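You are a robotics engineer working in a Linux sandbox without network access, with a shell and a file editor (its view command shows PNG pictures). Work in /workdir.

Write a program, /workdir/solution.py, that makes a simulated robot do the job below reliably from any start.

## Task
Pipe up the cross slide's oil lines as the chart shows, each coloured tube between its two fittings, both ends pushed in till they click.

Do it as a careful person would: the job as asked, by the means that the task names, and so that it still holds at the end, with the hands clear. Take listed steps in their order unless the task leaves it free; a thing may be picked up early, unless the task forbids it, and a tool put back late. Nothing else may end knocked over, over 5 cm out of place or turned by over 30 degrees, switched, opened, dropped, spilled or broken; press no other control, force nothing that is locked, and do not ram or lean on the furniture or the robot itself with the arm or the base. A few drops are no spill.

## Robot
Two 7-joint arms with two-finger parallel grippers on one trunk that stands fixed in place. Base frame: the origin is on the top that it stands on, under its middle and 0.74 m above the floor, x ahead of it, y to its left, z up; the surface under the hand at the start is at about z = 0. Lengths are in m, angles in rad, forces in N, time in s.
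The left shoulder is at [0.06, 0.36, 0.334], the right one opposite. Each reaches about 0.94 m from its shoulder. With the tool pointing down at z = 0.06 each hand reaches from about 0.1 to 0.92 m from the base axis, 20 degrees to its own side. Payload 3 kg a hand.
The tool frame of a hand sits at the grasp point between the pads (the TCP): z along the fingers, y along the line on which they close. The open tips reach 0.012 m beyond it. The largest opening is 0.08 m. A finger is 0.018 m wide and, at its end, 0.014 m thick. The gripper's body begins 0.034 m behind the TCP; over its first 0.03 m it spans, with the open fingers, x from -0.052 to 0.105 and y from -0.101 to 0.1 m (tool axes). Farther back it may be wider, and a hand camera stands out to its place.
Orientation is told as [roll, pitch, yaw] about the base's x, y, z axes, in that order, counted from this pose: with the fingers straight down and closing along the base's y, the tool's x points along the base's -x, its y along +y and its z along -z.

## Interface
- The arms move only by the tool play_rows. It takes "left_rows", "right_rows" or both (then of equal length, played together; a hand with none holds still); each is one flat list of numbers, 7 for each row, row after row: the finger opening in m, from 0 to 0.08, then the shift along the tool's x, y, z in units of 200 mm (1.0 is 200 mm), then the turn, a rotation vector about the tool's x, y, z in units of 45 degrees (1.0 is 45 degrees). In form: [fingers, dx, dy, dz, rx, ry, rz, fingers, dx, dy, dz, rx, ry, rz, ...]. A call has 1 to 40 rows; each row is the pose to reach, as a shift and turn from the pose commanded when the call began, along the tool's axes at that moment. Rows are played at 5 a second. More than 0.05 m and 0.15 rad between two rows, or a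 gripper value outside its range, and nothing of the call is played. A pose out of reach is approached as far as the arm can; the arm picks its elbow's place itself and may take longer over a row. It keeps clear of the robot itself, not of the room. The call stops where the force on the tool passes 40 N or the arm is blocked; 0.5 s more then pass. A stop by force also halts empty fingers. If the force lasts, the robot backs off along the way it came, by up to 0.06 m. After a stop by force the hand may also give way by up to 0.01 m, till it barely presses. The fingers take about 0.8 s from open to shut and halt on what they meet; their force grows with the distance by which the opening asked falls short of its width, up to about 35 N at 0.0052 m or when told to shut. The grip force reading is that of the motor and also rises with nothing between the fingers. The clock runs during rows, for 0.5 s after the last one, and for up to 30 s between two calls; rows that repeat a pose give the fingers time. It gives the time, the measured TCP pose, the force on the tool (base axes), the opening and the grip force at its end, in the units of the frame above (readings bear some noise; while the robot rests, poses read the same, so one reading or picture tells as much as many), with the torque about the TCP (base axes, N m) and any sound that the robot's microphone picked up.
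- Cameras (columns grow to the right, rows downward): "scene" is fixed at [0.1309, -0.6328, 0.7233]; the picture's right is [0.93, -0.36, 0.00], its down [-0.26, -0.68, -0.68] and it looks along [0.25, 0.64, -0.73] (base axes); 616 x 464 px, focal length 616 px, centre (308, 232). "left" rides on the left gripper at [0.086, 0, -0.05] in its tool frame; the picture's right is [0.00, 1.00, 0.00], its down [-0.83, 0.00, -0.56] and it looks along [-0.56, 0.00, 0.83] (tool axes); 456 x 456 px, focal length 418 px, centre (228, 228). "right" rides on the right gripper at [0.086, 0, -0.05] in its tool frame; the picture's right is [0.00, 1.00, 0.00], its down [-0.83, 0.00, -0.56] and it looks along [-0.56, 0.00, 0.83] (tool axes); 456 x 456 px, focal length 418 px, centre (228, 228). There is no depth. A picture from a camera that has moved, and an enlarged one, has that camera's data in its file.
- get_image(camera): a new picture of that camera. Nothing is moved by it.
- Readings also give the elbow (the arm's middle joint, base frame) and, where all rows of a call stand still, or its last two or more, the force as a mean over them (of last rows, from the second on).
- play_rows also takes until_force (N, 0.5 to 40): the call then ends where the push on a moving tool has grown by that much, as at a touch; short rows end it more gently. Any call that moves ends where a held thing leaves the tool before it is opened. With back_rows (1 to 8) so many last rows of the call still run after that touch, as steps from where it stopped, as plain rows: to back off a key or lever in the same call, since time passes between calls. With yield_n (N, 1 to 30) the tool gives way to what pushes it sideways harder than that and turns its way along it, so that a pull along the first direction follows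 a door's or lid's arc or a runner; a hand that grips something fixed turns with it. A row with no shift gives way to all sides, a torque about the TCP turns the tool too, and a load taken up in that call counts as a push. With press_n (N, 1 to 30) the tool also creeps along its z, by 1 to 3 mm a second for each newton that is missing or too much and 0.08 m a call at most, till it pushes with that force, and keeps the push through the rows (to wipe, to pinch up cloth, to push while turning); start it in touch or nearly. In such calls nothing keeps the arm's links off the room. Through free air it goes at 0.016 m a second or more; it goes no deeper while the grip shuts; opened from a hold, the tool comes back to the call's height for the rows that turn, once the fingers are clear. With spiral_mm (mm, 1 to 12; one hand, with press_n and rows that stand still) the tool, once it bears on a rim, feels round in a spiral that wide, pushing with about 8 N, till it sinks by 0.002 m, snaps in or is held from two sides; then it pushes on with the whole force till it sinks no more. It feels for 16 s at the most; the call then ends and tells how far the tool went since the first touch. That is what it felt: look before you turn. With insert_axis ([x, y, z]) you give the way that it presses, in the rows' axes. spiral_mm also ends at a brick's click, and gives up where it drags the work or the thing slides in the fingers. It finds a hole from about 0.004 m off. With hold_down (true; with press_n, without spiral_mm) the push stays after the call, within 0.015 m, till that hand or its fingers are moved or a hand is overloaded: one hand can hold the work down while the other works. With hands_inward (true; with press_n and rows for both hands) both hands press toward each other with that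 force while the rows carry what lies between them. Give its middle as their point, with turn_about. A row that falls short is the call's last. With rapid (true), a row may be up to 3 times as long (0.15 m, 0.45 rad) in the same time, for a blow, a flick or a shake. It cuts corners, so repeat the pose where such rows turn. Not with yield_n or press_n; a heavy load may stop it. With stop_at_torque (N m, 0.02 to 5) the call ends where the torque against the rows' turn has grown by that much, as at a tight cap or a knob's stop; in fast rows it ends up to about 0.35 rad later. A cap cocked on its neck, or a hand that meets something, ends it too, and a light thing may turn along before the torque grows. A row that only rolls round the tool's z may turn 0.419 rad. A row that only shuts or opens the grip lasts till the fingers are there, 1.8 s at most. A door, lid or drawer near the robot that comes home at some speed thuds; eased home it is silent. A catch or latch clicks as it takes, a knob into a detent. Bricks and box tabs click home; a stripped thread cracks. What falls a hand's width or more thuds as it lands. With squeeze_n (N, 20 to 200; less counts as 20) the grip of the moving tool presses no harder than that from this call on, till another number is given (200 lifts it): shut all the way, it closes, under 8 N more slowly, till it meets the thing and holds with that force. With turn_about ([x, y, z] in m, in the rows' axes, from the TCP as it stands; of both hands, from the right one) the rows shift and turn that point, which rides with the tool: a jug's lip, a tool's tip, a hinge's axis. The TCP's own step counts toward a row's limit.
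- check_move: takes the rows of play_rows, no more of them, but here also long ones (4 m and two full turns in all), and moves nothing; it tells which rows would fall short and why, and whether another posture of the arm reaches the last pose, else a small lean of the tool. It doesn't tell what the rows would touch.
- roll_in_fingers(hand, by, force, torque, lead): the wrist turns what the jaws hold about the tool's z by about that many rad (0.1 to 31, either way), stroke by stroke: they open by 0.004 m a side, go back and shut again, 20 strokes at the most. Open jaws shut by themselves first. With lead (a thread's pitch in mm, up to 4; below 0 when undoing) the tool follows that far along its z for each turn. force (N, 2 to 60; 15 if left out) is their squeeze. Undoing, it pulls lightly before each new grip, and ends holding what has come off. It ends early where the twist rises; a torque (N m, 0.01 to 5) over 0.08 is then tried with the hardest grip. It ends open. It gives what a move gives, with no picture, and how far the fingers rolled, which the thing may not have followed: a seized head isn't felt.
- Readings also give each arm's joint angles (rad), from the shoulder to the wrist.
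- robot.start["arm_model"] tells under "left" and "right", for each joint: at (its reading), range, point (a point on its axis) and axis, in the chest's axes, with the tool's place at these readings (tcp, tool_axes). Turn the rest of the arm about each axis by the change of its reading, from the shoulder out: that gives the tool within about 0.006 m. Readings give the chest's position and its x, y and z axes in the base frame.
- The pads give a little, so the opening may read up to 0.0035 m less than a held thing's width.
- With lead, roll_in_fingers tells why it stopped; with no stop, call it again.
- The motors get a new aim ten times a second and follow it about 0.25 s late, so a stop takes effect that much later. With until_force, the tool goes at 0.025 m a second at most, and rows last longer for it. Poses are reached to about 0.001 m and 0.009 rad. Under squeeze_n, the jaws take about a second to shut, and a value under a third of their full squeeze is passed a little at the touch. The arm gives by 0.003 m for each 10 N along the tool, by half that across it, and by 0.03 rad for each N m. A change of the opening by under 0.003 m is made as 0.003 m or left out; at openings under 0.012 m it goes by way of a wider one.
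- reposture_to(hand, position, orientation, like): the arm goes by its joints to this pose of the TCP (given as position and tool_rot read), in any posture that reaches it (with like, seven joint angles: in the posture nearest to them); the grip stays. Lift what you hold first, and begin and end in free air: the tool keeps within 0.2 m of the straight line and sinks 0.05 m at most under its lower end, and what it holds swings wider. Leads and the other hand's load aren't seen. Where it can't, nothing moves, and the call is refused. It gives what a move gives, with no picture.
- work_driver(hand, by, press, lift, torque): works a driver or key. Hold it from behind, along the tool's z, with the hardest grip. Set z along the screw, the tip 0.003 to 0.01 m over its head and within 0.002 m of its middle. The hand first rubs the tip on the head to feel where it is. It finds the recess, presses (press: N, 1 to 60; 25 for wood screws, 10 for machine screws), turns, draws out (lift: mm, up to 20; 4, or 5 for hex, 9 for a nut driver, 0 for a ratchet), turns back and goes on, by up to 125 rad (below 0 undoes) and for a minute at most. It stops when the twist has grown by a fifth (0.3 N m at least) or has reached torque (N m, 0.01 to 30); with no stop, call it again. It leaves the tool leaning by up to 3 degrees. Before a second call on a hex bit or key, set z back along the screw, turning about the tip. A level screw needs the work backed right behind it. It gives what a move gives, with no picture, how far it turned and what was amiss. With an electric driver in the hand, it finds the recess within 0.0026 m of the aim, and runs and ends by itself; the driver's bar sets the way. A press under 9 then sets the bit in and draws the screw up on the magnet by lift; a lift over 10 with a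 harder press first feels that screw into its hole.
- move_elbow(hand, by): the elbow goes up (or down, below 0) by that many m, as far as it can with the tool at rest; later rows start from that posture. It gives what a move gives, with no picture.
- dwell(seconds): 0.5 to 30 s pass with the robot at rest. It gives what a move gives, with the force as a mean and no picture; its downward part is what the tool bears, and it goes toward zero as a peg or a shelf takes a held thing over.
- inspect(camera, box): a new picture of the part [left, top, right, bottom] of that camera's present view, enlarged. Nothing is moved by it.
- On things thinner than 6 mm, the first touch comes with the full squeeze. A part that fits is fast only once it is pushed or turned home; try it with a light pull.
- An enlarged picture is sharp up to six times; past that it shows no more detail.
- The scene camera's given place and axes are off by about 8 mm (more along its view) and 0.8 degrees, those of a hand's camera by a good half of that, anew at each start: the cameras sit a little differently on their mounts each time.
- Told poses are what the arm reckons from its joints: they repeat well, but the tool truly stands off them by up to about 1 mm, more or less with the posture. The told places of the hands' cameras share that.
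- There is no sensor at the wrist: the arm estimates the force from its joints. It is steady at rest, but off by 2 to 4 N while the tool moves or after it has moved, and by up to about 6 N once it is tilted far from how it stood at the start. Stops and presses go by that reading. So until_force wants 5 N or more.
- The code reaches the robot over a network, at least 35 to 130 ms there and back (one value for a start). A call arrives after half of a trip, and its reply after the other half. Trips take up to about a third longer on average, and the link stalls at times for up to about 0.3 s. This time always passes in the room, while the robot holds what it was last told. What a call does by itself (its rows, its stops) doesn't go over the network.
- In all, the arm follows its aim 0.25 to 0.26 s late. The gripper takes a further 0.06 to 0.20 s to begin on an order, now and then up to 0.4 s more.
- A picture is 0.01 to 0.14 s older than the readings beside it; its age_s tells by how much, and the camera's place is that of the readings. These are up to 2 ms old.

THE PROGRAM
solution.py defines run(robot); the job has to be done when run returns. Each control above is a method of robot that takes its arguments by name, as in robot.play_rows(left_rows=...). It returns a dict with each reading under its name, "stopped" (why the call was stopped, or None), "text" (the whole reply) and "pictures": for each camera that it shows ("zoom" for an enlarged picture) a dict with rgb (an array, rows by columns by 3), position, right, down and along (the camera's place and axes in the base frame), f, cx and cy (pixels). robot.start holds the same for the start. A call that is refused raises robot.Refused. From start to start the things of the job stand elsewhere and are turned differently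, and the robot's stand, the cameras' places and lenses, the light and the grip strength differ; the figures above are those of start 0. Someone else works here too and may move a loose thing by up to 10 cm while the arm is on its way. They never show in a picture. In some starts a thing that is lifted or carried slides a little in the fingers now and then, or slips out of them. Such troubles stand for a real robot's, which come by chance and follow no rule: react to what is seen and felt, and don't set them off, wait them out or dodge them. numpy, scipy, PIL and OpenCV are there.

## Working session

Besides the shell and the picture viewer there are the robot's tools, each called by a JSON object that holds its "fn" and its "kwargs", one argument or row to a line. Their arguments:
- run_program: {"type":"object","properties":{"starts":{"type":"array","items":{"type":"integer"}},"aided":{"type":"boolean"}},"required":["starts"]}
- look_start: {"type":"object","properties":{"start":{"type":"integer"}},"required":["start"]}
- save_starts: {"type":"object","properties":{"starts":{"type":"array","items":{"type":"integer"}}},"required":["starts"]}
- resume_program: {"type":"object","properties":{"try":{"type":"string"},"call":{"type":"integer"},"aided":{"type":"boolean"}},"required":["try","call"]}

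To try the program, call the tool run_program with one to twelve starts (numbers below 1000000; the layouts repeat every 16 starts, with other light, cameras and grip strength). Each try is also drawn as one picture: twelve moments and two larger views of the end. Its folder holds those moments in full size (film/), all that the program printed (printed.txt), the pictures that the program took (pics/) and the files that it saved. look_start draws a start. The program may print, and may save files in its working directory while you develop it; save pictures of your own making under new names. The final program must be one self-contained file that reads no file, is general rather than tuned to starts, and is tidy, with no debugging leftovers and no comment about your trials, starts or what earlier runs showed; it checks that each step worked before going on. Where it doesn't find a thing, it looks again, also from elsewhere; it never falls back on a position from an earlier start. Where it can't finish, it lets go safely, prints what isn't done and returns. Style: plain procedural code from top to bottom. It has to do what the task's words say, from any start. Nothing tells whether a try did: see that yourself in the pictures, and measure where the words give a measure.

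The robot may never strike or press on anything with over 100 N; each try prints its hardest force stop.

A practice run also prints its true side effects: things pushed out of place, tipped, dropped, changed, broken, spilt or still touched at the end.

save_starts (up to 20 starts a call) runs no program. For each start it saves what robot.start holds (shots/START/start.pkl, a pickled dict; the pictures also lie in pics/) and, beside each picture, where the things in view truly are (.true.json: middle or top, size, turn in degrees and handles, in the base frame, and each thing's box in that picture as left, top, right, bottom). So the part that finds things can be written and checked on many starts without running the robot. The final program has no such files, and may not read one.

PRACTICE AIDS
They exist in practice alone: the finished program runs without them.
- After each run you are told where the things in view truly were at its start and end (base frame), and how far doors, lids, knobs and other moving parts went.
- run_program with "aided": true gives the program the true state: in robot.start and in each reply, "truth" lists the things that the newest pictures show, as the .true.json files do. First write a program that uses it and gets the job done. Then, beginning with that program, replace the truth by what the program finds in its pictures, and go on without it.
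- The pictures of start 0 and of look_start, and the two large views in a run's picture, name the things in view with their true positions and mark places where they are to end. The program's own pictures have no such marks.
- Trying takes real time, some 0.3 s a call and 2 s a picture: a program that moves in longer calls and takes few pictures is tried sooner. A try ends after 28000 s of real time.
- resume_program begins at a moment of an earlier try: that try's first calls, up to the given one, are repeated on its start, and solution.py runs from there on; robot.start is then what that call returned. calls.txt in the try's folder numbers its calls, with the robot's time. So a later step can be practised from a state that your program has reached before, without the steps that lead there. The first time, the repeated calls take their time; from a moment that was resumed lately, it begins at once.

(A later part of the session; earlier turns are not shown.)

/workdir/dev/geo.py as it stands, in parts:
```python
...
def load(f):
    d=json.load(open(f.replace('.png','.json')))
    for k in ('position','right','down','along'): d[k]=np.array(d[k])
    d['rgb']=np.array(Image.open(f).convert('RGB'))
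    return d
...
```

```bash
cd /workdir; ls; ls dev runs; cat dev/lib0.py; echo ------; sed -n '/^def run/,$p' solution.py; echo -----; cat dev/kin.py; echo ----; cat dev/t2.py; cat dev/mont.py dev/geo.py
```

```text
dev
pics
runs
shots
solution.py
start0
dev:
geo.py
kin.py
lib0.py
m.png
mont.py
scenes0.png
scenes1.png
scenes2.png
scenes3.png
t1.py
t2.py

runs:
002_start5
003_start5
004_start5
005_start5
006_start5
007_start5
008_start5
009_start5
010_start5
011_start5
012_start0
012_start1
012_start2
012_start3
012_start4
012_start5
012_start6
012_start7
import numpy as np, cv2, json, os, pickle
from scipy.spatial.transform import Rotation as Rot
R0=np.diag([-1.,1.,-1.])
S={}
def rpy(r,p,y): return Rot.from_euler('xyz',[r,p,y]).as_matrix()@R0
def note(r):
    S['last']=r
    for h in ('left','right'):
        if h+'_position' in r:
            S[h]=(np.array(r[h+'_position'],float),rpy(*r[h+'_tool_rot']))
    return r
def rows_to(h,poses,grip,step=0.04,turn=0.13):
    p0,Ra=S[h]; out=[]; pc,Rc=p0,Ra
    for p,R in poses:
        p=np.array(p,float)
        rv=Rot.from_matrix(Rc.T@R).as_rotvec()
        n=max(1,int(np.ceil(max(np.linalg.norm(p-pc)/step,np.linalg.norm(rv)/turn))))
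        for i in range(1,n+1):
            pi=pc+(p-pc)*i/n; Ri=Rc@Rot.from_rotvec(rv*i/n).as_matrix()
            out.append([grip,*(Ra.T@(pi-p0)/0.2),*(Rot.from_matrix(Ra.T@Ri).as_rotvec()/(np.pi/4))])
        pc,Rc=p,R
    return out
def move(robot,h,p,R,grip=0.08,step=0.04,turn=0.13,hold=1,**kw):
    while True:
        rows=rows_to(h,[(p,R)],grip,step,turn)
        more=len(rows)>38
        rows=rows[:38]
        if not more: rows+= [rows[-1]]*hold
        r=note(robot.play_rows(**{h+'_rows':[float(v) for row in rows for v in row]},**kw))
        if r['stopped']: print('STOPPED',r['stopped'])
        if not more or r['stopped']: break
    print(h,'at',np.round(S[h][0],4),'err',np.round((S[h][0]-p)*1000,1),round(np.linalg.norm(Rot.from_matrix(S[h][1].T@R).as_rotvec()),3),'F',r[h+'_ft_force'],'w',r[h+'_gripper_width'],'q',np.round(r[h+'_joint angles'],2),[l for l in r['text'].split('\n') if not l.startswith(('left','right','chest','t:'))])
    return r
def look_R(along,yaw_dir):
    """tool rotation with camera axis 'along'; image down toward yaw_dir"""
    a=np.array(along,float);a/=np.linalg.norm(a)
    d=np.array(yaw_dir,float);d-=a*(d@a);d/=np.linalg.norm(d)
    C=np.c_[np.cross(d,a),d,a]
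    Ct=np.c_[[0,1,0],[-0.8262,0,-0.5634],[-0.5634,0,0.8262]]
    return C@Ct.T
def cam_pose(eye,target,down):
    R=look_R(np.array(target,float)-eye,down)
    return np.array(eye,float)-R@np.array([0.086,0,-0.05]),R
Z=np.array([0,0,1.])
def tilt_R(a,t):
    """tool x toward horizontal a, tool z tilted by t toward a"""
    a=np.array([np.cos(a),np.sin(a),0]);z=-np.cos(t)*Z+np.sin(t)*a;x=np.cos(t)*a+np.sin(t)*Z
    return np.c_[x,np.cross(z,x),z]
def grip(robot,h,w,n=5,**kw):
    r=note(robot.play_rows(**{h+'_rows':[w,0,0,0,0,0,0]*n},**kw))
    print('grip',r[h+'_gripper_width'],r[h+'_gripper_force'],r[h+'_ft_force'])
    return r
def aim(robot,h,eye,tg,dn):
    p,R=cam_pose(eye,tg,dn); return move(robot,h,p,R)
def zoom(robot,cam,P,half):
    p,R=S[cam]; d=R.T@(np.array(P)-p)-[0.086,0,-0.05]
    z=d@[-0.5634,0,0.8262];u=228+418*d[1]/z;v=228+418*(d@[-0.8262,0,-0.5634])/z
    u=np.clip(u,half,456-half);v=np.clip(v,half,456-half)
    return robot.inspect(camera=cam,box=[int(u-half),int(v-half),int(u+half),int(v+half)])
FIT5={'OUT':[429.83,185.54,39.6],'GIB':[432.19,79.13,48.16],'NUT':[431.25,-5.09,48.13],'STOP':[430.15,-89.24,48.11],'WAY':[494.96,36.43,48.13],'SCREW':[494.03,-47.75,48.42],'IN':[320.78,151.38,34],'1':[320.31,111.35,34],'2':[319.72,71.07,34],'3':[319.24,31.12,34],'4':[318.95,-8.96,34],'5':[318.37,-49.04,34]}
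FIT5={k:np.array(v)/1000 for k,v in FIT5.items()}
------
def run(robot):
    note(robot.start)
    log=[]
    def shot(h,tag):
        r=robot.get_image(camera=h);log.append(dict(tag=tag,hand=h,pic=r['pictures'][h],truth=r.get('truth'),tcp=S[h],q=S['last'][h+'_joint angles']))
    for h,sg in (('left',1),('right',-1)):
        p=S[h][0].copy();p[2]=0.37;move(robot,h,p,R0)
        aim(robot,h,[0.35,0.04+sg*0.44,0.45],[0.35,0.04+sg*0.44,0],[1,0,0]);shot(h,'outer')
    for h,sg in (('right',-1),('left',1)):
        aim(robot,h,[0.35,0.04+sg*0.22,0.45],[0.35,0.04+sg*0.22,0],[1,0,0]);shot(h,'inner')
        for tag,eye,tg,dn in (('rig',[0.38,0.04,0.48],[0.38,0.04,0],[1,0,0]),('c1',[0.36,0.04+sg*0.15,0.34],[0.39,0.04,0.03],[0.3,-sg,0]),('c2',[0.36,0.04-sg*0.05,0.34],[0.39,0.04,0.03],[0.5,sg,0]),('c3',[0.20,0.04,0.28],[0.39,0.04,0.03],[1,0,0])):
            aim(robot,h,eye,tg,dn);shot(h,tag)
        aim(robot,h,[0.35,0.04+sg*0.44,0.45],[0.35,0.04+sg*0.44,0],[1,0,0])
    pickle.dump(log,open('log.pkl','wb'))
-----
import numpy as np,pickle
from scipy.spatial.transform import Rotation as Rot
st=pickle.load(open('/workdir/shots/5/start.pkl','rb'))
AM=st['arm_model'];CH=np.array(st['chest position'])
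Z=np.array([0,0,1.])
def rod(a,t):
    K=np.array([[0,-a[2],a[1]],[a[2],0,-a[0]],[-a[1],a[0],0]]);return np.eye(3)+np.sin(t)*K+(1-np.cos(t))*K@K
def fk(h,q):
    m=AM[h];R=np.eye(3);t=np.zeros(3);P=[];A=[]
    for i in range(7):
        a=np.array(m['axis'][i]);a=a/np.linalg.norm(a);p=np.array(m['point'][i])
        P.append(R@p+t+CH);A.append(R@a)
        Ri=rod(a,q[i]-m['at'][i]);t=R@(p-Ri@p)+t;R=R@Ri
    return R@m['tcp']+t+CH,R@np.array(m['tool_axes']).T,np.array(P),np.array(A)
LO,HI=np.array(AM['left']['range']).T
def ik(h,p,R,q0,ref=None,it=60):
    q=np.array(q0,float);ref=np.array([0,0,0,2.2,0,1,0]) if ref is None else ref
    for _ in range(it):
        pp,RR,P,A=fk(h,q)
        e=np.r_[p-pp,0.3*Rot.from_matrix(R@RR.T).as_rotvec()]
        J=np.r_[np.cross(A,pp-P).T,0.3*A.T]
        Ji=J.T@np.linalg.inv(J@J.T+1e-5*np.eye(6))
        g=(ref-q)*np.array([1,.3,1,.1,.5,.1,.05])*0.2+0.02*(1/(q-LO+.05)**2-1/(HI-q+.05)**2).clip(-10,10)
        dq=Ji@e+(np.eye(7)-Ji@J)@g
        q=np.clip(q+dq*min(1,0.3/np.abs(dq).max()),LO,HI)
    return q,np.linalg.norm(e)
def tilt_R(a,t):
    a=np.array([np.cos(a),np.sin(a),0]);z=-np.cos(t)*Z+np.sin(t)*a;x=np.cos(t)*a+np.sin(t)*Z
    return np.c_[x,np.cross(z,x),z]
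if __name__=='__main__':
    q=[0.33,0.31,0.24,2.72,0.26,0.92,0.13];print(fk('right',q)[:2])
    q0=np.array([.2,0,.2,2.3,0,1,0])
    for pos in ([0.30,0.04,0.2],[0.36,0.04,0.22]):
      for az in (90,110,130,150):
        for al in (15,30,45,60):
            a=np.radians(az)
            qp,ep=ik('left',np.array(pos),tilt_R(a,-np.radians(al)),q0)
            qq,eq=ik('right',np.array(pos),tilt_R(a,np.radians(90-al)),q0)
            mg=lambda q:np.minimum(q-LO,HI-q).min()
            print(pos,az,al,'P',np.round(qp,2),round(ep,3),round(mg(qp),2),'Q',np.round(qq,2),round(eq,3),round(mg(qq),2))
----
from geo import *
import glob,sys
from scipy import ndimage as ndi
from scipy.optimize import least_squares
from scipy.spatial.transform import Rotation as Rot
F0={'OUT':[427.7,185.1,38.1],'GIB':[431.9,79.5,46.5],'NUT':[432,-5,46.8],'STOP':[432.5,-89.3,47.1],'WAY':[494.6,37,47],'SCREW':[495.1,-47.5,47.3],'IN':[319.8,150.5,32.5],'1':[319.8,110.3,32],'2':[320,70,32],'3':[320,30,32],'4':[320,-10,32],'5':[320,-50,32]}
names=list(F0);X0=np.array([F0[n] for n in names])/1000
def bores(rgb):
    f=cv2.GaussianBlur(rgb.astype(np.float32),(0,0),0.6)
    yel=(np.minimum(f[...,0],f[...,1])-f[...,2])
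    rel=yel/(f[...,0]+10)
    m=(rel>0.25)&(yel>18)&(f[...,1]>0.55*f[...,0])
    holes=ndi.binary_fill_holes(m)&~m
    lab,n=ndi.label(holes);out=[]
    for i,sl in enumerate(ndi.find_objects(lab)):
        a=(lab[sl]==i+1);A=a.sum()
        if A<10 or A>900: continue
        y,x=np.nonzero(a)
        out.append((x.mean()+sl[1].start+.5,y.mean()+sl[0].start+.5,A))
    return np.array(out).reshape(-1,3)
files=sorted(f for f in glob.glob(sys.argv[1]+'/pics/*.png') if '000_' not in f and 'scene' not in f)
obs=[];cams=[]
for f in files:
    c=load(f);c['h']=0 if 'left' in f else 1;cams.append(c)
    b=bores(c['rgb']);uv=proj(c,X0)
    for j in range(12):
        d=np.hypot(*(b[:,:2]-uv[j]).T);k=d.argmin()
        if d[k]<16: obs.append((len(cams)-1,j,b[k,0],b[k,1]))
print(len(obs))
def fix(c,m):
    C=np.c_[c['right'],c['down'],c['along']]
    C2=C@Rot.from_rotvec(m[3:]).as_matrix()
    return dict(c,position=c['position']+C@m[:3],right=C2[:,0],down=C2[:,1],along=C2[:,2])
def res(x):
    cs=[fix(c,x[6*c['h']:6*c['h']+6]) for c in cams];X=x[12:].reshape(-1,3)
    return np.concatenate([proj(cs[i],X[j])-[u,v] for i,j,u,v in obs]+[x[:12]/np.tile([.005]*3+[.01]*3,2)*0.5])
r=least_squares(res,np.r_[np.zeros(12),X0.ravel()],loss='soft_l1',x_scale=0.001)
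print(np.round(r.x[:12].reshape(2,6)*1000,2));X=r.x[12:].reshape(-1,3)
for n,p in zip(names,X):print(n,np.round(p*1000,2))
e=r.fun[:-12].reshape(-1,2);o=np.array(obs)
for i in range(len(cams)): print(i,(o[:,0]==i).sum(),np.round(e[o[:,0]==i].mean(0),2),np.round(e[o[:,0]==i].std(0),2))
import sys
from PIL import Image, ImageDraw
def mont(files,out,cols=3,rot=False,scale=1.0):
    ims=[Image.open(f).convert('RGB') for f in files]
    if rot: ims=[i.rotate(180) if 'scene' not in f and 'film' not in f else i for i,f in zip(ims,files)]
    if scale!=1: ims=[i.resize((int(i.width*scale),int(i.height*scale)),Image.LANCZOS) for i in ims]
    w=max(i.width for i in ims);h=max(i.height for i in ims)
    cols=min(cols,len(ims))
    W=Image.new('RGB',(w*cols,h*((len(ims)+cols-1)//cols)))
    for k,(i,f) in enumerate(zip(ims,files)):
        ImageDraw.Draw(i).text((3,3),f.split('/')[-1],fill=(255,255,0))
        W.paste(i,(w*(k%cols),h*(k//cols)))
    W.save(out)
if __name__=='__main__':
    import argparse
    a=argparse.ArgumentParser();a.add_argument('files',nargs='+');a.add_argument('-o',default='/workdir/dev/m.png');a.add_argument('-c',type=int,default=3);a.add_argument('-r',action='store_true');a.add_argument('-s',type=float,default=1)
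    a=a.parse_args();mont(a.files,a.o,a.c,a.r,a.s)
import json,numpy as np,cv2
from PIL import Image
def load(f):
    d=json.load(open(f.replace('.png','.json')))
    for k in ('position','right','down','along'): d[k]=np.array(d[k])
    d['rgb']=np.array(Image.open(f).convert('RGB'))
    return d
def ray(c,u,v):
    d=c['along']+c['right']*(u-c['cx'])/c['f']+c['down']*(v-c['cy'])/c['f']
    return d/np.linalg.norm(d)
def proj(c,P):
    d=np.asarray(P)-c['position']; z=d@c['along']
    return np.stack([c['cx']+c['f']*(d@c['right'])/z,c['cy']+c['f']*(d@c['down'])/z],-1)
def tri(obs):
    A=np.zeros((3,3));b=np.zeros(3)
    for c,(u,v) in obs:
        d=ray(c,u,v);M=np.eye(3)-np.outer(d,d);A+=M;b+=M@c['position']
    return np.linalg.solve(A,b)
```

```bash
cd /workdir; ls runs/012_start0 runs/012_start0/pics; python3 dev/mont.py -r -c 4 -s 0.9 $(ls runs/012_start0/pics/*.png | grep -v 000_)
```

```text
runs/012_start0:
calls.txt
film
film.png
log.pkl
pics
printed.txt
solution.py

runs/012_start0/pics:
000_left.json
000_left.png
000_right.json
000_right.png
000_scene.json
000_scene.png
003_left.json
003_left.png
007_right.json
007_right.png
009_right.json
009_right.png
011_right.json
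011_right.png
014_right.json
014_right.png
016_right.json
016_right.png
019_right.json
019_right.png
023_left.json
023_left.png
025_left.json
025_left.png
028_left.json
028_left.png
030_left.json
030_left.png
033_left.json
033_left.png
```

View /workdir/dev/m.png

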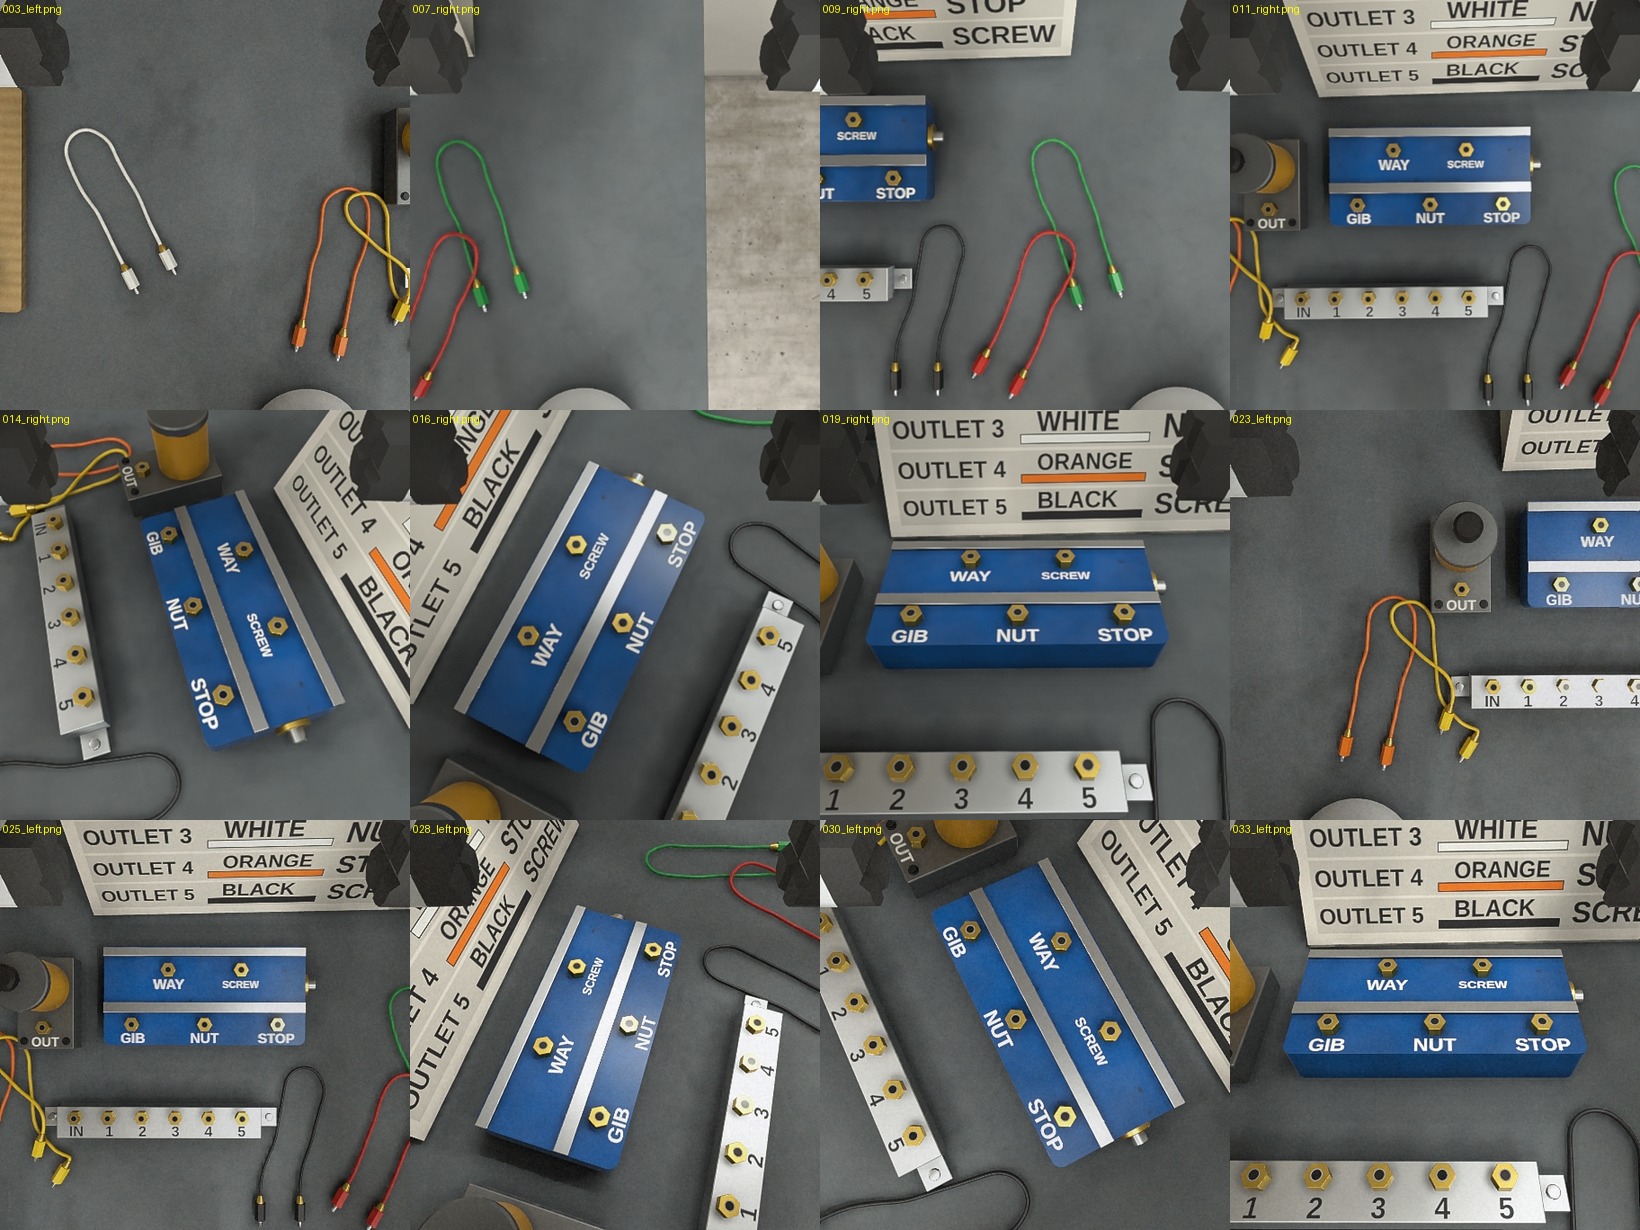

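```bash
cd /workdir; sed -i 's/^    print(h,.at.,np.round(S\[h\]\[0\],4).*$/    pass/' solution.py; grep -n "print" solution.py
```

```text
30:        if r['stopped']: print('STOPPED',r['stopped'])
51:    print('grip',r[h+'_gripper_width'],r[h+'_gripper_force'],r[h+'_ft_force'])
```

{"fn": "run_program", "kwargs": {
  "starts": [8,9,10,11,12,13,14,15],
  "aided": true
}}

```text
start 8: the program ran to its end; ended at 42 s after 28 calls; force stops 0; side effects: none; picture: runs/013_start8/film.png
truly, at the start (base frame, m): red oil tube middle [0.334, -0.208, 0.003]; red tube end middle [0.236, -0.16, 0.006], turned -102.0 degrees; red tube end middle [0.226, -0.209, 0.006], turned -102.0 degrees; yellow oil tube middle [0.279, 0.208, 0.003]; yellow tube end middle [0.18, 0.19, 0.006], turned -81.0 degrees; yellow tube end middle [0.188, 0.14, 0.006], turned -81.0 degrees; green oil tube middle [0.435, -0.414, 0.003]; green tube end middle [0.352, -0.342, 0.006], turned -118.0 degrees; green tube end middle [0.329, -0.387, 0.006], turned -118.0 degrees; white oil tube middle [0.376, 0.445, 0.003]; white tube end middle [0.308, 0.53, 0.006], turned -129.0 degrees; white tube end middle [0.277, 0.491, 0.006], turned -129.0 degrees; orange oil tube middle [0.287, 0.355, 0.003]; orange tube end middle [0.18, 0.374, 0.006], turned -87.0 degrees; orange tube end middle [0.183, 0.324, 0.006], turned -87.0 degrees; black oil tube middle [0.3, 0.021, 0.03]
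truly, at the end (base frame, m): red oil tube middle [0.334, -0.208, 0.003]; red tube end middle [0.236, -0.16, 0.006], turned -102.0 degrees; red tube end middle [0.226, -0.209, 0.006], turned -102.0 degrees; yellow oil tube middle [0.279, 0.208, 0.003]; yellow tube end middle [0.18, 0.19, 0.006], turned -81.0 degrees; yellow tube end middle [0.188, 0.14, 0.006], turned -81.0 degrees; green oil tube middle [0.435, -0.414, 0.003]; green tube end middle [0.352, -0.342, 0.006], turned -118.0 degrees; green tube end middle [0.329, -0.387, 0.006], turned -118.0 degrees; white oil tube middle [0.376, 0.445, 0.003]; white tube end middle [0.308, 0.53, 0.006], turned -129.0 degrees; white tube end middle [0.277, 0.491, 0.006], turned -129.0 degrees; orange oil tube middle [0.287, 0.355, 0.003]; orange tube end middle [0.18, 0.374, 0.006], turned -87.0 degrees; orange tube end middle [0.183, 0.324, 0.006], turned -87.0 degrees; black oil tube middle [0.3, 0.021, 0.03]

start 9: the program ran to its end; ended at 44 s after 28 calls; force stops 0; side effects: none; picture: runs/013_start9/film.png
truly, at the start (base frame, m): red oil tube middle [0.325, -0.285, 0.003]; red tube end middle [0.22, -0.258, 0.006], turned -91.0 degrees; red tube end middle [0.219, -0.308, 0.006], turned -91.0 degrees; yellow oil tube middle [0.464, 0.252, 0.003]; yellow tube end middle [0.38, 0.321, 0.006], turned -116.0 degrees; yellow tube end middle [0.357, 0.276, 0.006], turned -116.0 degrees; green oil tube middle [0.437, -0.318, 0.003]; green tube end middle [0.33, -0.341, 0.006], turned -71.0 degrees; green tube end middle [0.35, -0.385, 0.006], turned -65.0 degrees; white oil tube middle [0.45, 0.469, 0.003]; white tube end middle [0.34, 0.47, 0.006], turned -77.0 degrees; white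 tube end middle [0.352, 0.421, 0.006], turned -77.0 degrees; orange oil tube middle [0.309, 0.315, 0.003]; orange tube end middle [0.214, 0.291, 0.006], turned -80.0 degrees; orange tube end middle [0.223, 0.241, 0.006], turned -80.0 degrees; black oil tube middle [0.415, -0.193, 0.003]
truly, at the end (base frame, m): red oil tube middle [0.325, -0.285, 0.003]; red tube end middle [0.22, -0.258, 0.006], turned -91.0 degrees; red tube end middle [0.219, -0.308, 0.006], turned -91.0 degrees; yellow oil tube middle [0.464, 0.252, 0.003]; yellow tube end middle [0.38, 0.321, 0.006], turned -116.0 degrees; yellow tube end middle [0.357, 0.276, 0.006], turned -116.0 degrees; green oil tube middle [0.437, -0.318, 0.003]; green tube end middle [0.33, -0.341, 0.006], turned -71.0 degrees; green tube end middle [0.35, -0.385, 0.006], turned -65.0 degrees; white oil tube middle [0.45, 0.469, 0.003]; white tube end middle [0.34, 0.47, 0.006], turned -77.0 degrees; white tube end middle [0.352, 0.421, 0.006], turned -77.0 degrees; orange oil tube middle [0.309, 0.315, 0.003]; orange tube end middle [0.214, 0.291, 0.006], turned -80.0 degrees; orange tube end middle [0.223, 0.241, 0.006], turned -80.0 degrees; black oil tube middle [0.415, -0.193, 0.003]

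start 10: the program ran to its end; ended at 43 s after 28 calls; force stops 0; side effects: none; picture: runs/013_start10/film.png
truly, at the start (base frame, m): red oil tube middle [0.462, -0.258, 0.003]; red tube end middle [0.353, -0.249, 0.006], turned -81.0 degrees; red tube end middle [0.361, -0.298, 0.006], turned -81.0 degrees; yellow oil tube middle [0.427, 0.253, 0.003]; yellow tube end middle [0.367, 0.217, 0.006], turned -98.0 degrees; yellow tube end middle [0.361, 0.168, 0.006], turned -98.0 degrees; green oil tube middle [0.416, -0.326, 0.003]; green tube end middle [0.305, -0.345, 0.006], turned -57.0 degrees; green tube end middle [0.332, -0.387, 0.006], turned -57.0 degrees; white oil tube middle [0.354, 0.413, 0.003]; white tube end middle [0.245, 0.416, 0.006], turned -79.0 degrees; white tube end middle [0.255, 0.367, 0.006], turned -79.0 degrees; orange oil tube middle [0.481, 0.389, 0.003]; orange tube end middle [0.377, 0.423, 0.006], turned -95.0 degrees; orange tube end middle [0.373, 0.373, 0.006], turned -95.0 degrees; black oil tube middle [0.409, -0.146, 0.003]
truly, at the end (base frame, m): red oil tube middle [0.462, -0.258, 0.003]; red tube end middle [0.353, -0.249, 0.006], turned -81.0 degrees; red tube end middle [0.361, -0.298, 0.006], turned -81.0 degrees; yellow oil tube middle [0.427, 0.253, 0.003]; yellow tube end middle [0.367, 0.217, 0.006], turned -98.0 degrees; yellow tube end middle [0.361, 0.168, 0.006], turned -98.0 degrees; green oil tube middle [0.416, -0.326, 0.003]; green tube end middle [0.305, -0.345, 0.006], turned -57.0 degrees; green tube end middle [0.332, -0.387, 0.006], turned -57.0 degrees; white oil tube middle [0.354, 0.413, 0.003]; white tube end middle [0.245, 0.416, 0.006], turned -79.0 degrees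; white tube end middle [0.255, 0.367, 0.006], turned -79.0 degrees; orange oil tube middle [0.481, 0.389, 0.003]; orange tube end middle [0.377, 0.423, 0.006], turned -95.0 degrees; orange tube end middle [0.373, 0.373, 0.006], turned -95.0 degrees; black oil tube middle [0.409, -0.146, 0.003]

start 11: the program ran to its end; ended at 42 s after 28 calls; force stops 0; side effects: none; picture: runs/013_start11/film.png
truly, at the start (base frame, m): red oil tube middle [0.51, -0.26, 0.003]; red tube end middle [0.435, -0.179, 0.006], turned -94.0 degrees; red tube end middle [0.431, -0.229, 0.006], turned -94.0 degrees; yellow oil tube middle [0.3, 0.183, 0.011]; yellow tube end middle [0.23, 0.264, 0.006], turned -126.0 degrees; yellow tube end middle [0.2, 0.224, 0.006], turned -126.0 degrees; green oil tube middle [0.454, -0.385, 0.003]; green tube end middle [0.366, -0.321, 0.006], turned -113.0 degrees; green tube end middle [0.346, -0.367, 0.006], turned -113.0 degrees; white oil tube middle [0.355, 0.398, 0.003]; white tube end middle [0.267, 0.463, 0.006], turned -114.0 degrees; white tube end middle [0.247, 0.417, 0.006], turned -114.0 degrees; orange oil tube middle [0.475, 0.285, 0.003]; orange tube end middle [0.373, 0.323, 0.006], turned -97.0 degrees; orange tube end middle [0.367, 0.273, 0.006], turned -97.0 degrees; black oil tube middle [0.308, -0.182, 0.003]
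truly, at the end (base frame, m): red oil tube middle [0.51, -0.26, 0.003]; red tube end middle [0.435, -0.179, 0.006], turned -94.0 degrees; red tube end middle [0.431, -0.229, 0.006], turned -94.0 degrees; yellow oil tube middle [0.3, 0.183, 0.011]; yellow tube end middle [0.23, 0.264, 0.006], turned -126.0 degrees; yellow tube end middle [0.2, 0.224, 0.006], turned -126.0 degrees; green oil tube middle [0.454, -0.385, 0.003]; green tube end middle [0.366, -0.321, 0.006], turned -113.0 degrees; green tube end middle [0.346, -0.367, 0.006], turned -113.0 degrees; white oil tube middle [0.355, 0.398, 0.003]; white tube end middle [0.267, 0.463, 0.006], turned -114.0 degrees; white tube end middle [0.247, 0.417, 0.006], turned -114.0 degrees; orange oil tube middle [0.475, 0.285, 0.003]; orange tube end middle [0.373, 0.323, 0.006], turned -97.0 degrees; orange tube end middle [0.367, 0.273, 0.006], turned -97.0 degrees; black oil tube middle [0.308, -0.182, 0.003]

start 12: the program ran to its end; ended at 42 s after 28 calls; force stops 0; side effects: none; picture: runs/013_start12/film.png
truly, at the start (base frame, m): red oil tube middle [0.437, -0.232, 0.003]; red tube end middle [0.358, -0.156, 0.006], turned -120.0 degrees; red tube end middle [0.333, -0.2, 0.006], turned -120.0 degrees; yellow oil tube middle [0.386, 0.393, 0.003]; yellow tube end middle [0.277, 0.361, 0.006], turned -63.0 degrees; yellow tube end middle [0.31, 0.322, 0.006], turned -66.0 degrees; green oil tube middle [0.301, -0.257, 0.003]; green tube end middle [0.192, -0.269, 0.006], turned -68.0 degrees; green tube end middle [0.211, -0.315, 0.006], turned -68.0 degrees; white oil tube middle [0.294, 0.51, 0.003]; white tube end middle [0.208, 0.557, 0.006], turned -123.0 degrees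; white tube end middle [0.18, 0.516, 0.006], turned -123.0 degrees; orange oil tube middle [0.4, 0.436, 0.004]; orange tube end middle [0.302, 0.48, 0.006], turned -102.0 degrees; orange tube end middle [0.292, 0.445, 0.006], turned -104.0 degrees; black oil tube middle [0.469, -0.084, 0.003]
truly, at the end (base frame, m): red oil tube middle [0.437, -0.232, 0.003]; red tube end middle [0.358, -0.156, 0.006], turned -120.0 degrees; red tube end middle [0.333, -0.2, 0.006], turned -120.0 degrees; yellow oil tube middle [0.386, 0.393, 0.003]; yellow tube end middle [0.277, 0.361, 0.006], turned -63.0 degrees; yellow tube end middle [0.31, 0.322, 0.006], turned -66.0 degrees; green oil tube middle [0.301, -0.257, 0.003]; green tube end middle [0.192, -0.269, 0.006], turned -68.0 degrees; green tube end middle [0.211, -0.315, 0.006], turned -68.0 degrees; white oil tube middle [0.294, 0.51, 0.003]; white tube end middle [0.208, 0.557, 0.006], turned -123.0 degrees; white tube end middle [0.18, 0.516, 0.006], turned -123.0 degrees; orange oil tube middle [0.4, 0.436, 0.004]; orange tube end middle [0.302, 0.48, 0.006], turned -102.0 degrees; orange tube end middle [0.292, 0.445, 0.006], turned -104.0 degrees; black oil tube middle [0.469, -0.084, 0.003]

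start 13: the program ran to its end; ended at 44 s after 28 calls; force stops 0; side effects: none; picture: runs/013_start13/film.png
truly, at the start (base frame, m): red oil tube middle [0.458, -0.256, 0.004]; red tube end middle [0.35, -0.232, 0.006], turned -91.0 degrees; red tube end middle [0.355, -0.285, 0.006], turned -87.0 degrees; yellow oil tube middle [0.298, 0.284, 0.003]; yellow tube end middle [0.189, 0.288, 0.006], turned -79.0 degrees; yellow tube end middle [0.199, 0.239, 0.006], turned -79.0 degrees; green oil tube middle [0.407, -0.32, 0.003]; green tube end middle [0.304, -0.356, 0.006], turned -58.0 degrees; green tube end middle [0.331, -0.398, 0.006], turned -58.0 degrees; white oil tube middle [0.456, 0.497, 0.003]; white tube end middle [0.348, 0.491, 0.006], turned -74.0 degrees; white tube end middle [0.362, 0.443, 0.006], turned -74.0 degrees; orange oil tube middle [0.307, 0.372, 0.003]; orange tube end middle [0.207, 0.415, 0.006], turned -100.0 degrees; orange tube end middle [0.198, 0.366, 0.006], turned -100.0 degrees; black oil tube middle [0.24, -0.146, 0.003]
truly, at the end (base frame, m): red oil tube middle [0.458, -0.256, 0.004]; red tube end middle [0.35, -0.232, 0.006], turned -91.0 degrees; red tube end middle [0.355, -0.285, 0.006], turned -87.0 degrees; yellow oil tube middle [0.298, 0.284, 0.003]; yellow tube end middle [0.189, 0.288, 0.006], turned -79.0 degrees; yellow tube end middle [0.199, 0.239, 0.006], turned -79.0 degrees; green oil tube middle [0.407, -0.32, 0.003]; green tube end middle [0.304, -0.356, 0.006], turned -58.0 degrees; green tube end middle [0.331, -0.398, 0.006], turned -58.0 degrees; white oil tube middle [0.456, 0.497, 0.003]; white tube end middle [0.348, 0.491, 0.006], turned -74.0 degrees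; white tube end middle [0.362, 0.443, 0.006], turned -74.0 degrees; orange oil tube middle [0.307, 0.372, 0.003]; orange tube end middle [0.207, 0.415, 0.006], turned -100.0 degrees; orange tube end middle [0.198, 0.366, 0.006], turned -100.0 degrees; black oil tube middle [0.24, -0.146, 0.003]

start 14: the program ran to its end; ended at 42 s after 28 calls; force stops 0; side effects: none; picture: runs/013_start14/film.png
truly, at the start (base frame, m): red oil tube middle [0.518, -0.14, 0.003]; red tube end middle [0.427, -0.08, 0.006], turned -110.0 degrees; red tube end middle [0.41, -0.127, 0.006], turned -110.0 degrees; yellow oil tube middle [0.365, 0.397, 0.003]; yellow tube end middle [0.255, 0.421, 0.006], turned -88.0 degrees; yellow tube end middle [0.263, 0.369, 0.006], turned -96.0 degrees; white oil tube middle [0.483, 0.606, 0.003]; white tube end middle [0.377, 0.58, 0.006], turned -63.0 degrees; white tube end middle [0.4, 0.535, 0.006], turned -63.0 degrees; orange oil tube middle [0.439, 0.4, 0.004]; orange tube end middle [0.336, 0.443, 0.007], turned -108.0 degrees; orange tube end middle [0.332, 0.393, 0.006], turned -99.0 degrees; black oil tube middle [0.37, -0.06, 0.003]; oil line chart middle [0.649, 0.111, 0.133], turned -84.0 degrees
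truly, at the end (base frame, m): red oil tube middle [0.518, -0.14, 0.003]; red tube end middle [0.427, -0.08, 0.006], turned -110.0 degrees; red tube end middle [0.41, -0.127, 0.006], turned -110.0 degrees; yellow oil tube middle [0.365, 0.397, 0.003]; yellow tube end middle [0.255, 0.421, 0.006], turned -88.0 degrees; yellow tube end middle [0.263, 0.369, 0.006], turned -96.0 degrees; green oil tube middle [0.305, -0.276, 0.003]; green tube end middle [0.199, -0.252, 0.006], turned -89.0 degrees; green tube end middle [0.199, -0.302, 0.006], turned -89.0 degrees; white oil tube middle [0.483, 0.606, 0.003]; white tube end middle [0.377, 0.58, 0.006], turned -63.0 degrees; white tube end middle [0.4, 0.535, 0.006], turned -63.0 degrees; orange oil tube middle [0.439, 0.4, 0.004]; orange tube end middle [0.336, 0.443, 0.007], turned -108.0 degrees; orange tube end middle [0.332, 0.393, 0.006], turned -99.0 degrees; black oil tube middle [0.37, -0.06, 0.003]

start 15: the program ran to its end; ended at 42 s after 28 calls; force stops 0; side effects: none; picture: runs/013_start15/film.png
truly, at the start (base frame, m): red oil tube middle [0.305, -0.152, 0.004]; red tube end middle [0.198, -0.128, 0.006], turned -90.0 degrees; red tube end middle [0.201, -0.178, 0.006], turned -88.0 degrees; yellow oil tube middle [0.474, 0.363, 0.003]; yellow tube end middle [0.386, 0.426, 0.006], turned -115.0 degrees; yellow tube end middle [0.365, 0.381, 0.006], turned -115.0 degrees; green oil tube middle [0.327, -0.208, 0.004]; green tube end middle [0.221, -0.222, 0.006], turned -70.0 degrees; green tube end middle [0.233, -0.268, 0.006], turned -68.0 degrees; white oil tube middle [0.477, 0.515, 0.003]; white tube end middle [0.4, 0.592, 0.006], turned -122.0 degrees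; white tube end middle [0.374, 0.549, 0.006], turned -122.0 degrees; orange oil tube middle [0.335, 0.317, 0.006]; orange tube end middle [0.252, 0.383, 0.006], turned -118.0 degrees; orange tube end middle [0.229, 0.338, 0.006], turned -118.0 degrees; black oil tube middle [0.465, -0.068, 0.003]
truly, at the end (base frame, m): red oil tube middle [0.305, -0.152, 0.004]; red tube end middle [0.201, -0.178, 0.006], turned -88.0 degrees; yellow oil tube middle [0.474, 0.363, 0.003]; yellow tube end middle [0.386, 0.426, 0.006], turned -115.0 degrees; yellow tube end middle [0.365, 0.381, 0.006], turned -115.0 degrees; green oil tube middle [0.327, -0.208, 0.004]; green tube end middle [0.221, -0.222, 0.006], turned -70.0 degrees; green tube end middle [0.233, -0.268, 0.006], turned -68.0 degrees; white oil tube middle [0.477, 0.515, 0.003]; white tube end middle [0.4, 0.592, 0.006], turned -122.0 degrees; white tube end middle [0.374, 0.549, 0.006], turned -122.0 degrees; orange oil tube middle [0.335, 0.317, 0.006]; orange tube end middle [0.252, 0.383, 0.006], turned -118.0 degrees; orange tube end middle [0.229, 0.338, 0.006], turned -118.0 degrees; black oil tube middle [0.465, -0.068, 0.003]; black tube end middle [0.356, -0.06, 0.006], turned -81.0 degrees
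```

```bash
cd /workdir; cat > dev/data.py <<'E'
import pickle,glob,numpy as np,cv2
def logs(s):
    f=glob.glob(f'/workdir/runs/01[23]_start{s}/log.pkl')[0]
    return pickle.load(open(f,'rb'))
def ortho(pics,box=(0.10,0.62,-0.55,0.70),res=0.001,z=0.005):
    xs=np.arange(box[1],box[0],-res);ys=np.arange(box[3],box[2],-res)
    P=np.stack(np.broadcast_arrays(xs[:,None],ys[None,:],z),-1)
    out=np.zeros(P.shape,np.uint8);best=np.full(P.shape[:2],1e9)
    for c in pics:
        d=P-np.array(c['position']);w=d@np.array(c['along'])
        u=c['cx']+c['f']*(d@np.array(c['right']))/w-.5;v=c['cy']+c['f']*(d@np.array(c['down']))/w-.5
        im=cv2.remap(c['rgb'],u.astype(np.float32),v.astype(np.float32),cv2.INTER_LINEAR)
        ok=(u>0)&(u<455)&(v>0)&(v<455)&~((v>350)&(abs(u-228)>140))
        sc=np.where(ok,abs(u-228),1e9);m=sc<best;out[m]=im[m];best[m]=sc[m]
    return out
if __name__=='__main__':
    for g in range(2):
        ims=[]
        for s in range(8*g,8*g+8):
            L=logs(s);im=ortho([e['pic'] for e in L if e['tag'] in('outer','inner','rig')],res=0.00135)
            cv2.putText(im,str(s),(5,25),0,1,(255,255,0),2);ims.append(im)
        W=np.vstack([np.hstack(ims[i:i+2]) for i in range(0,8,2)])
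        cv2.imwrite(f'/workdir/dev/o{g}.png',W[...,::-1])
E
python3 dev/data.py
```

```text
(no output)
```

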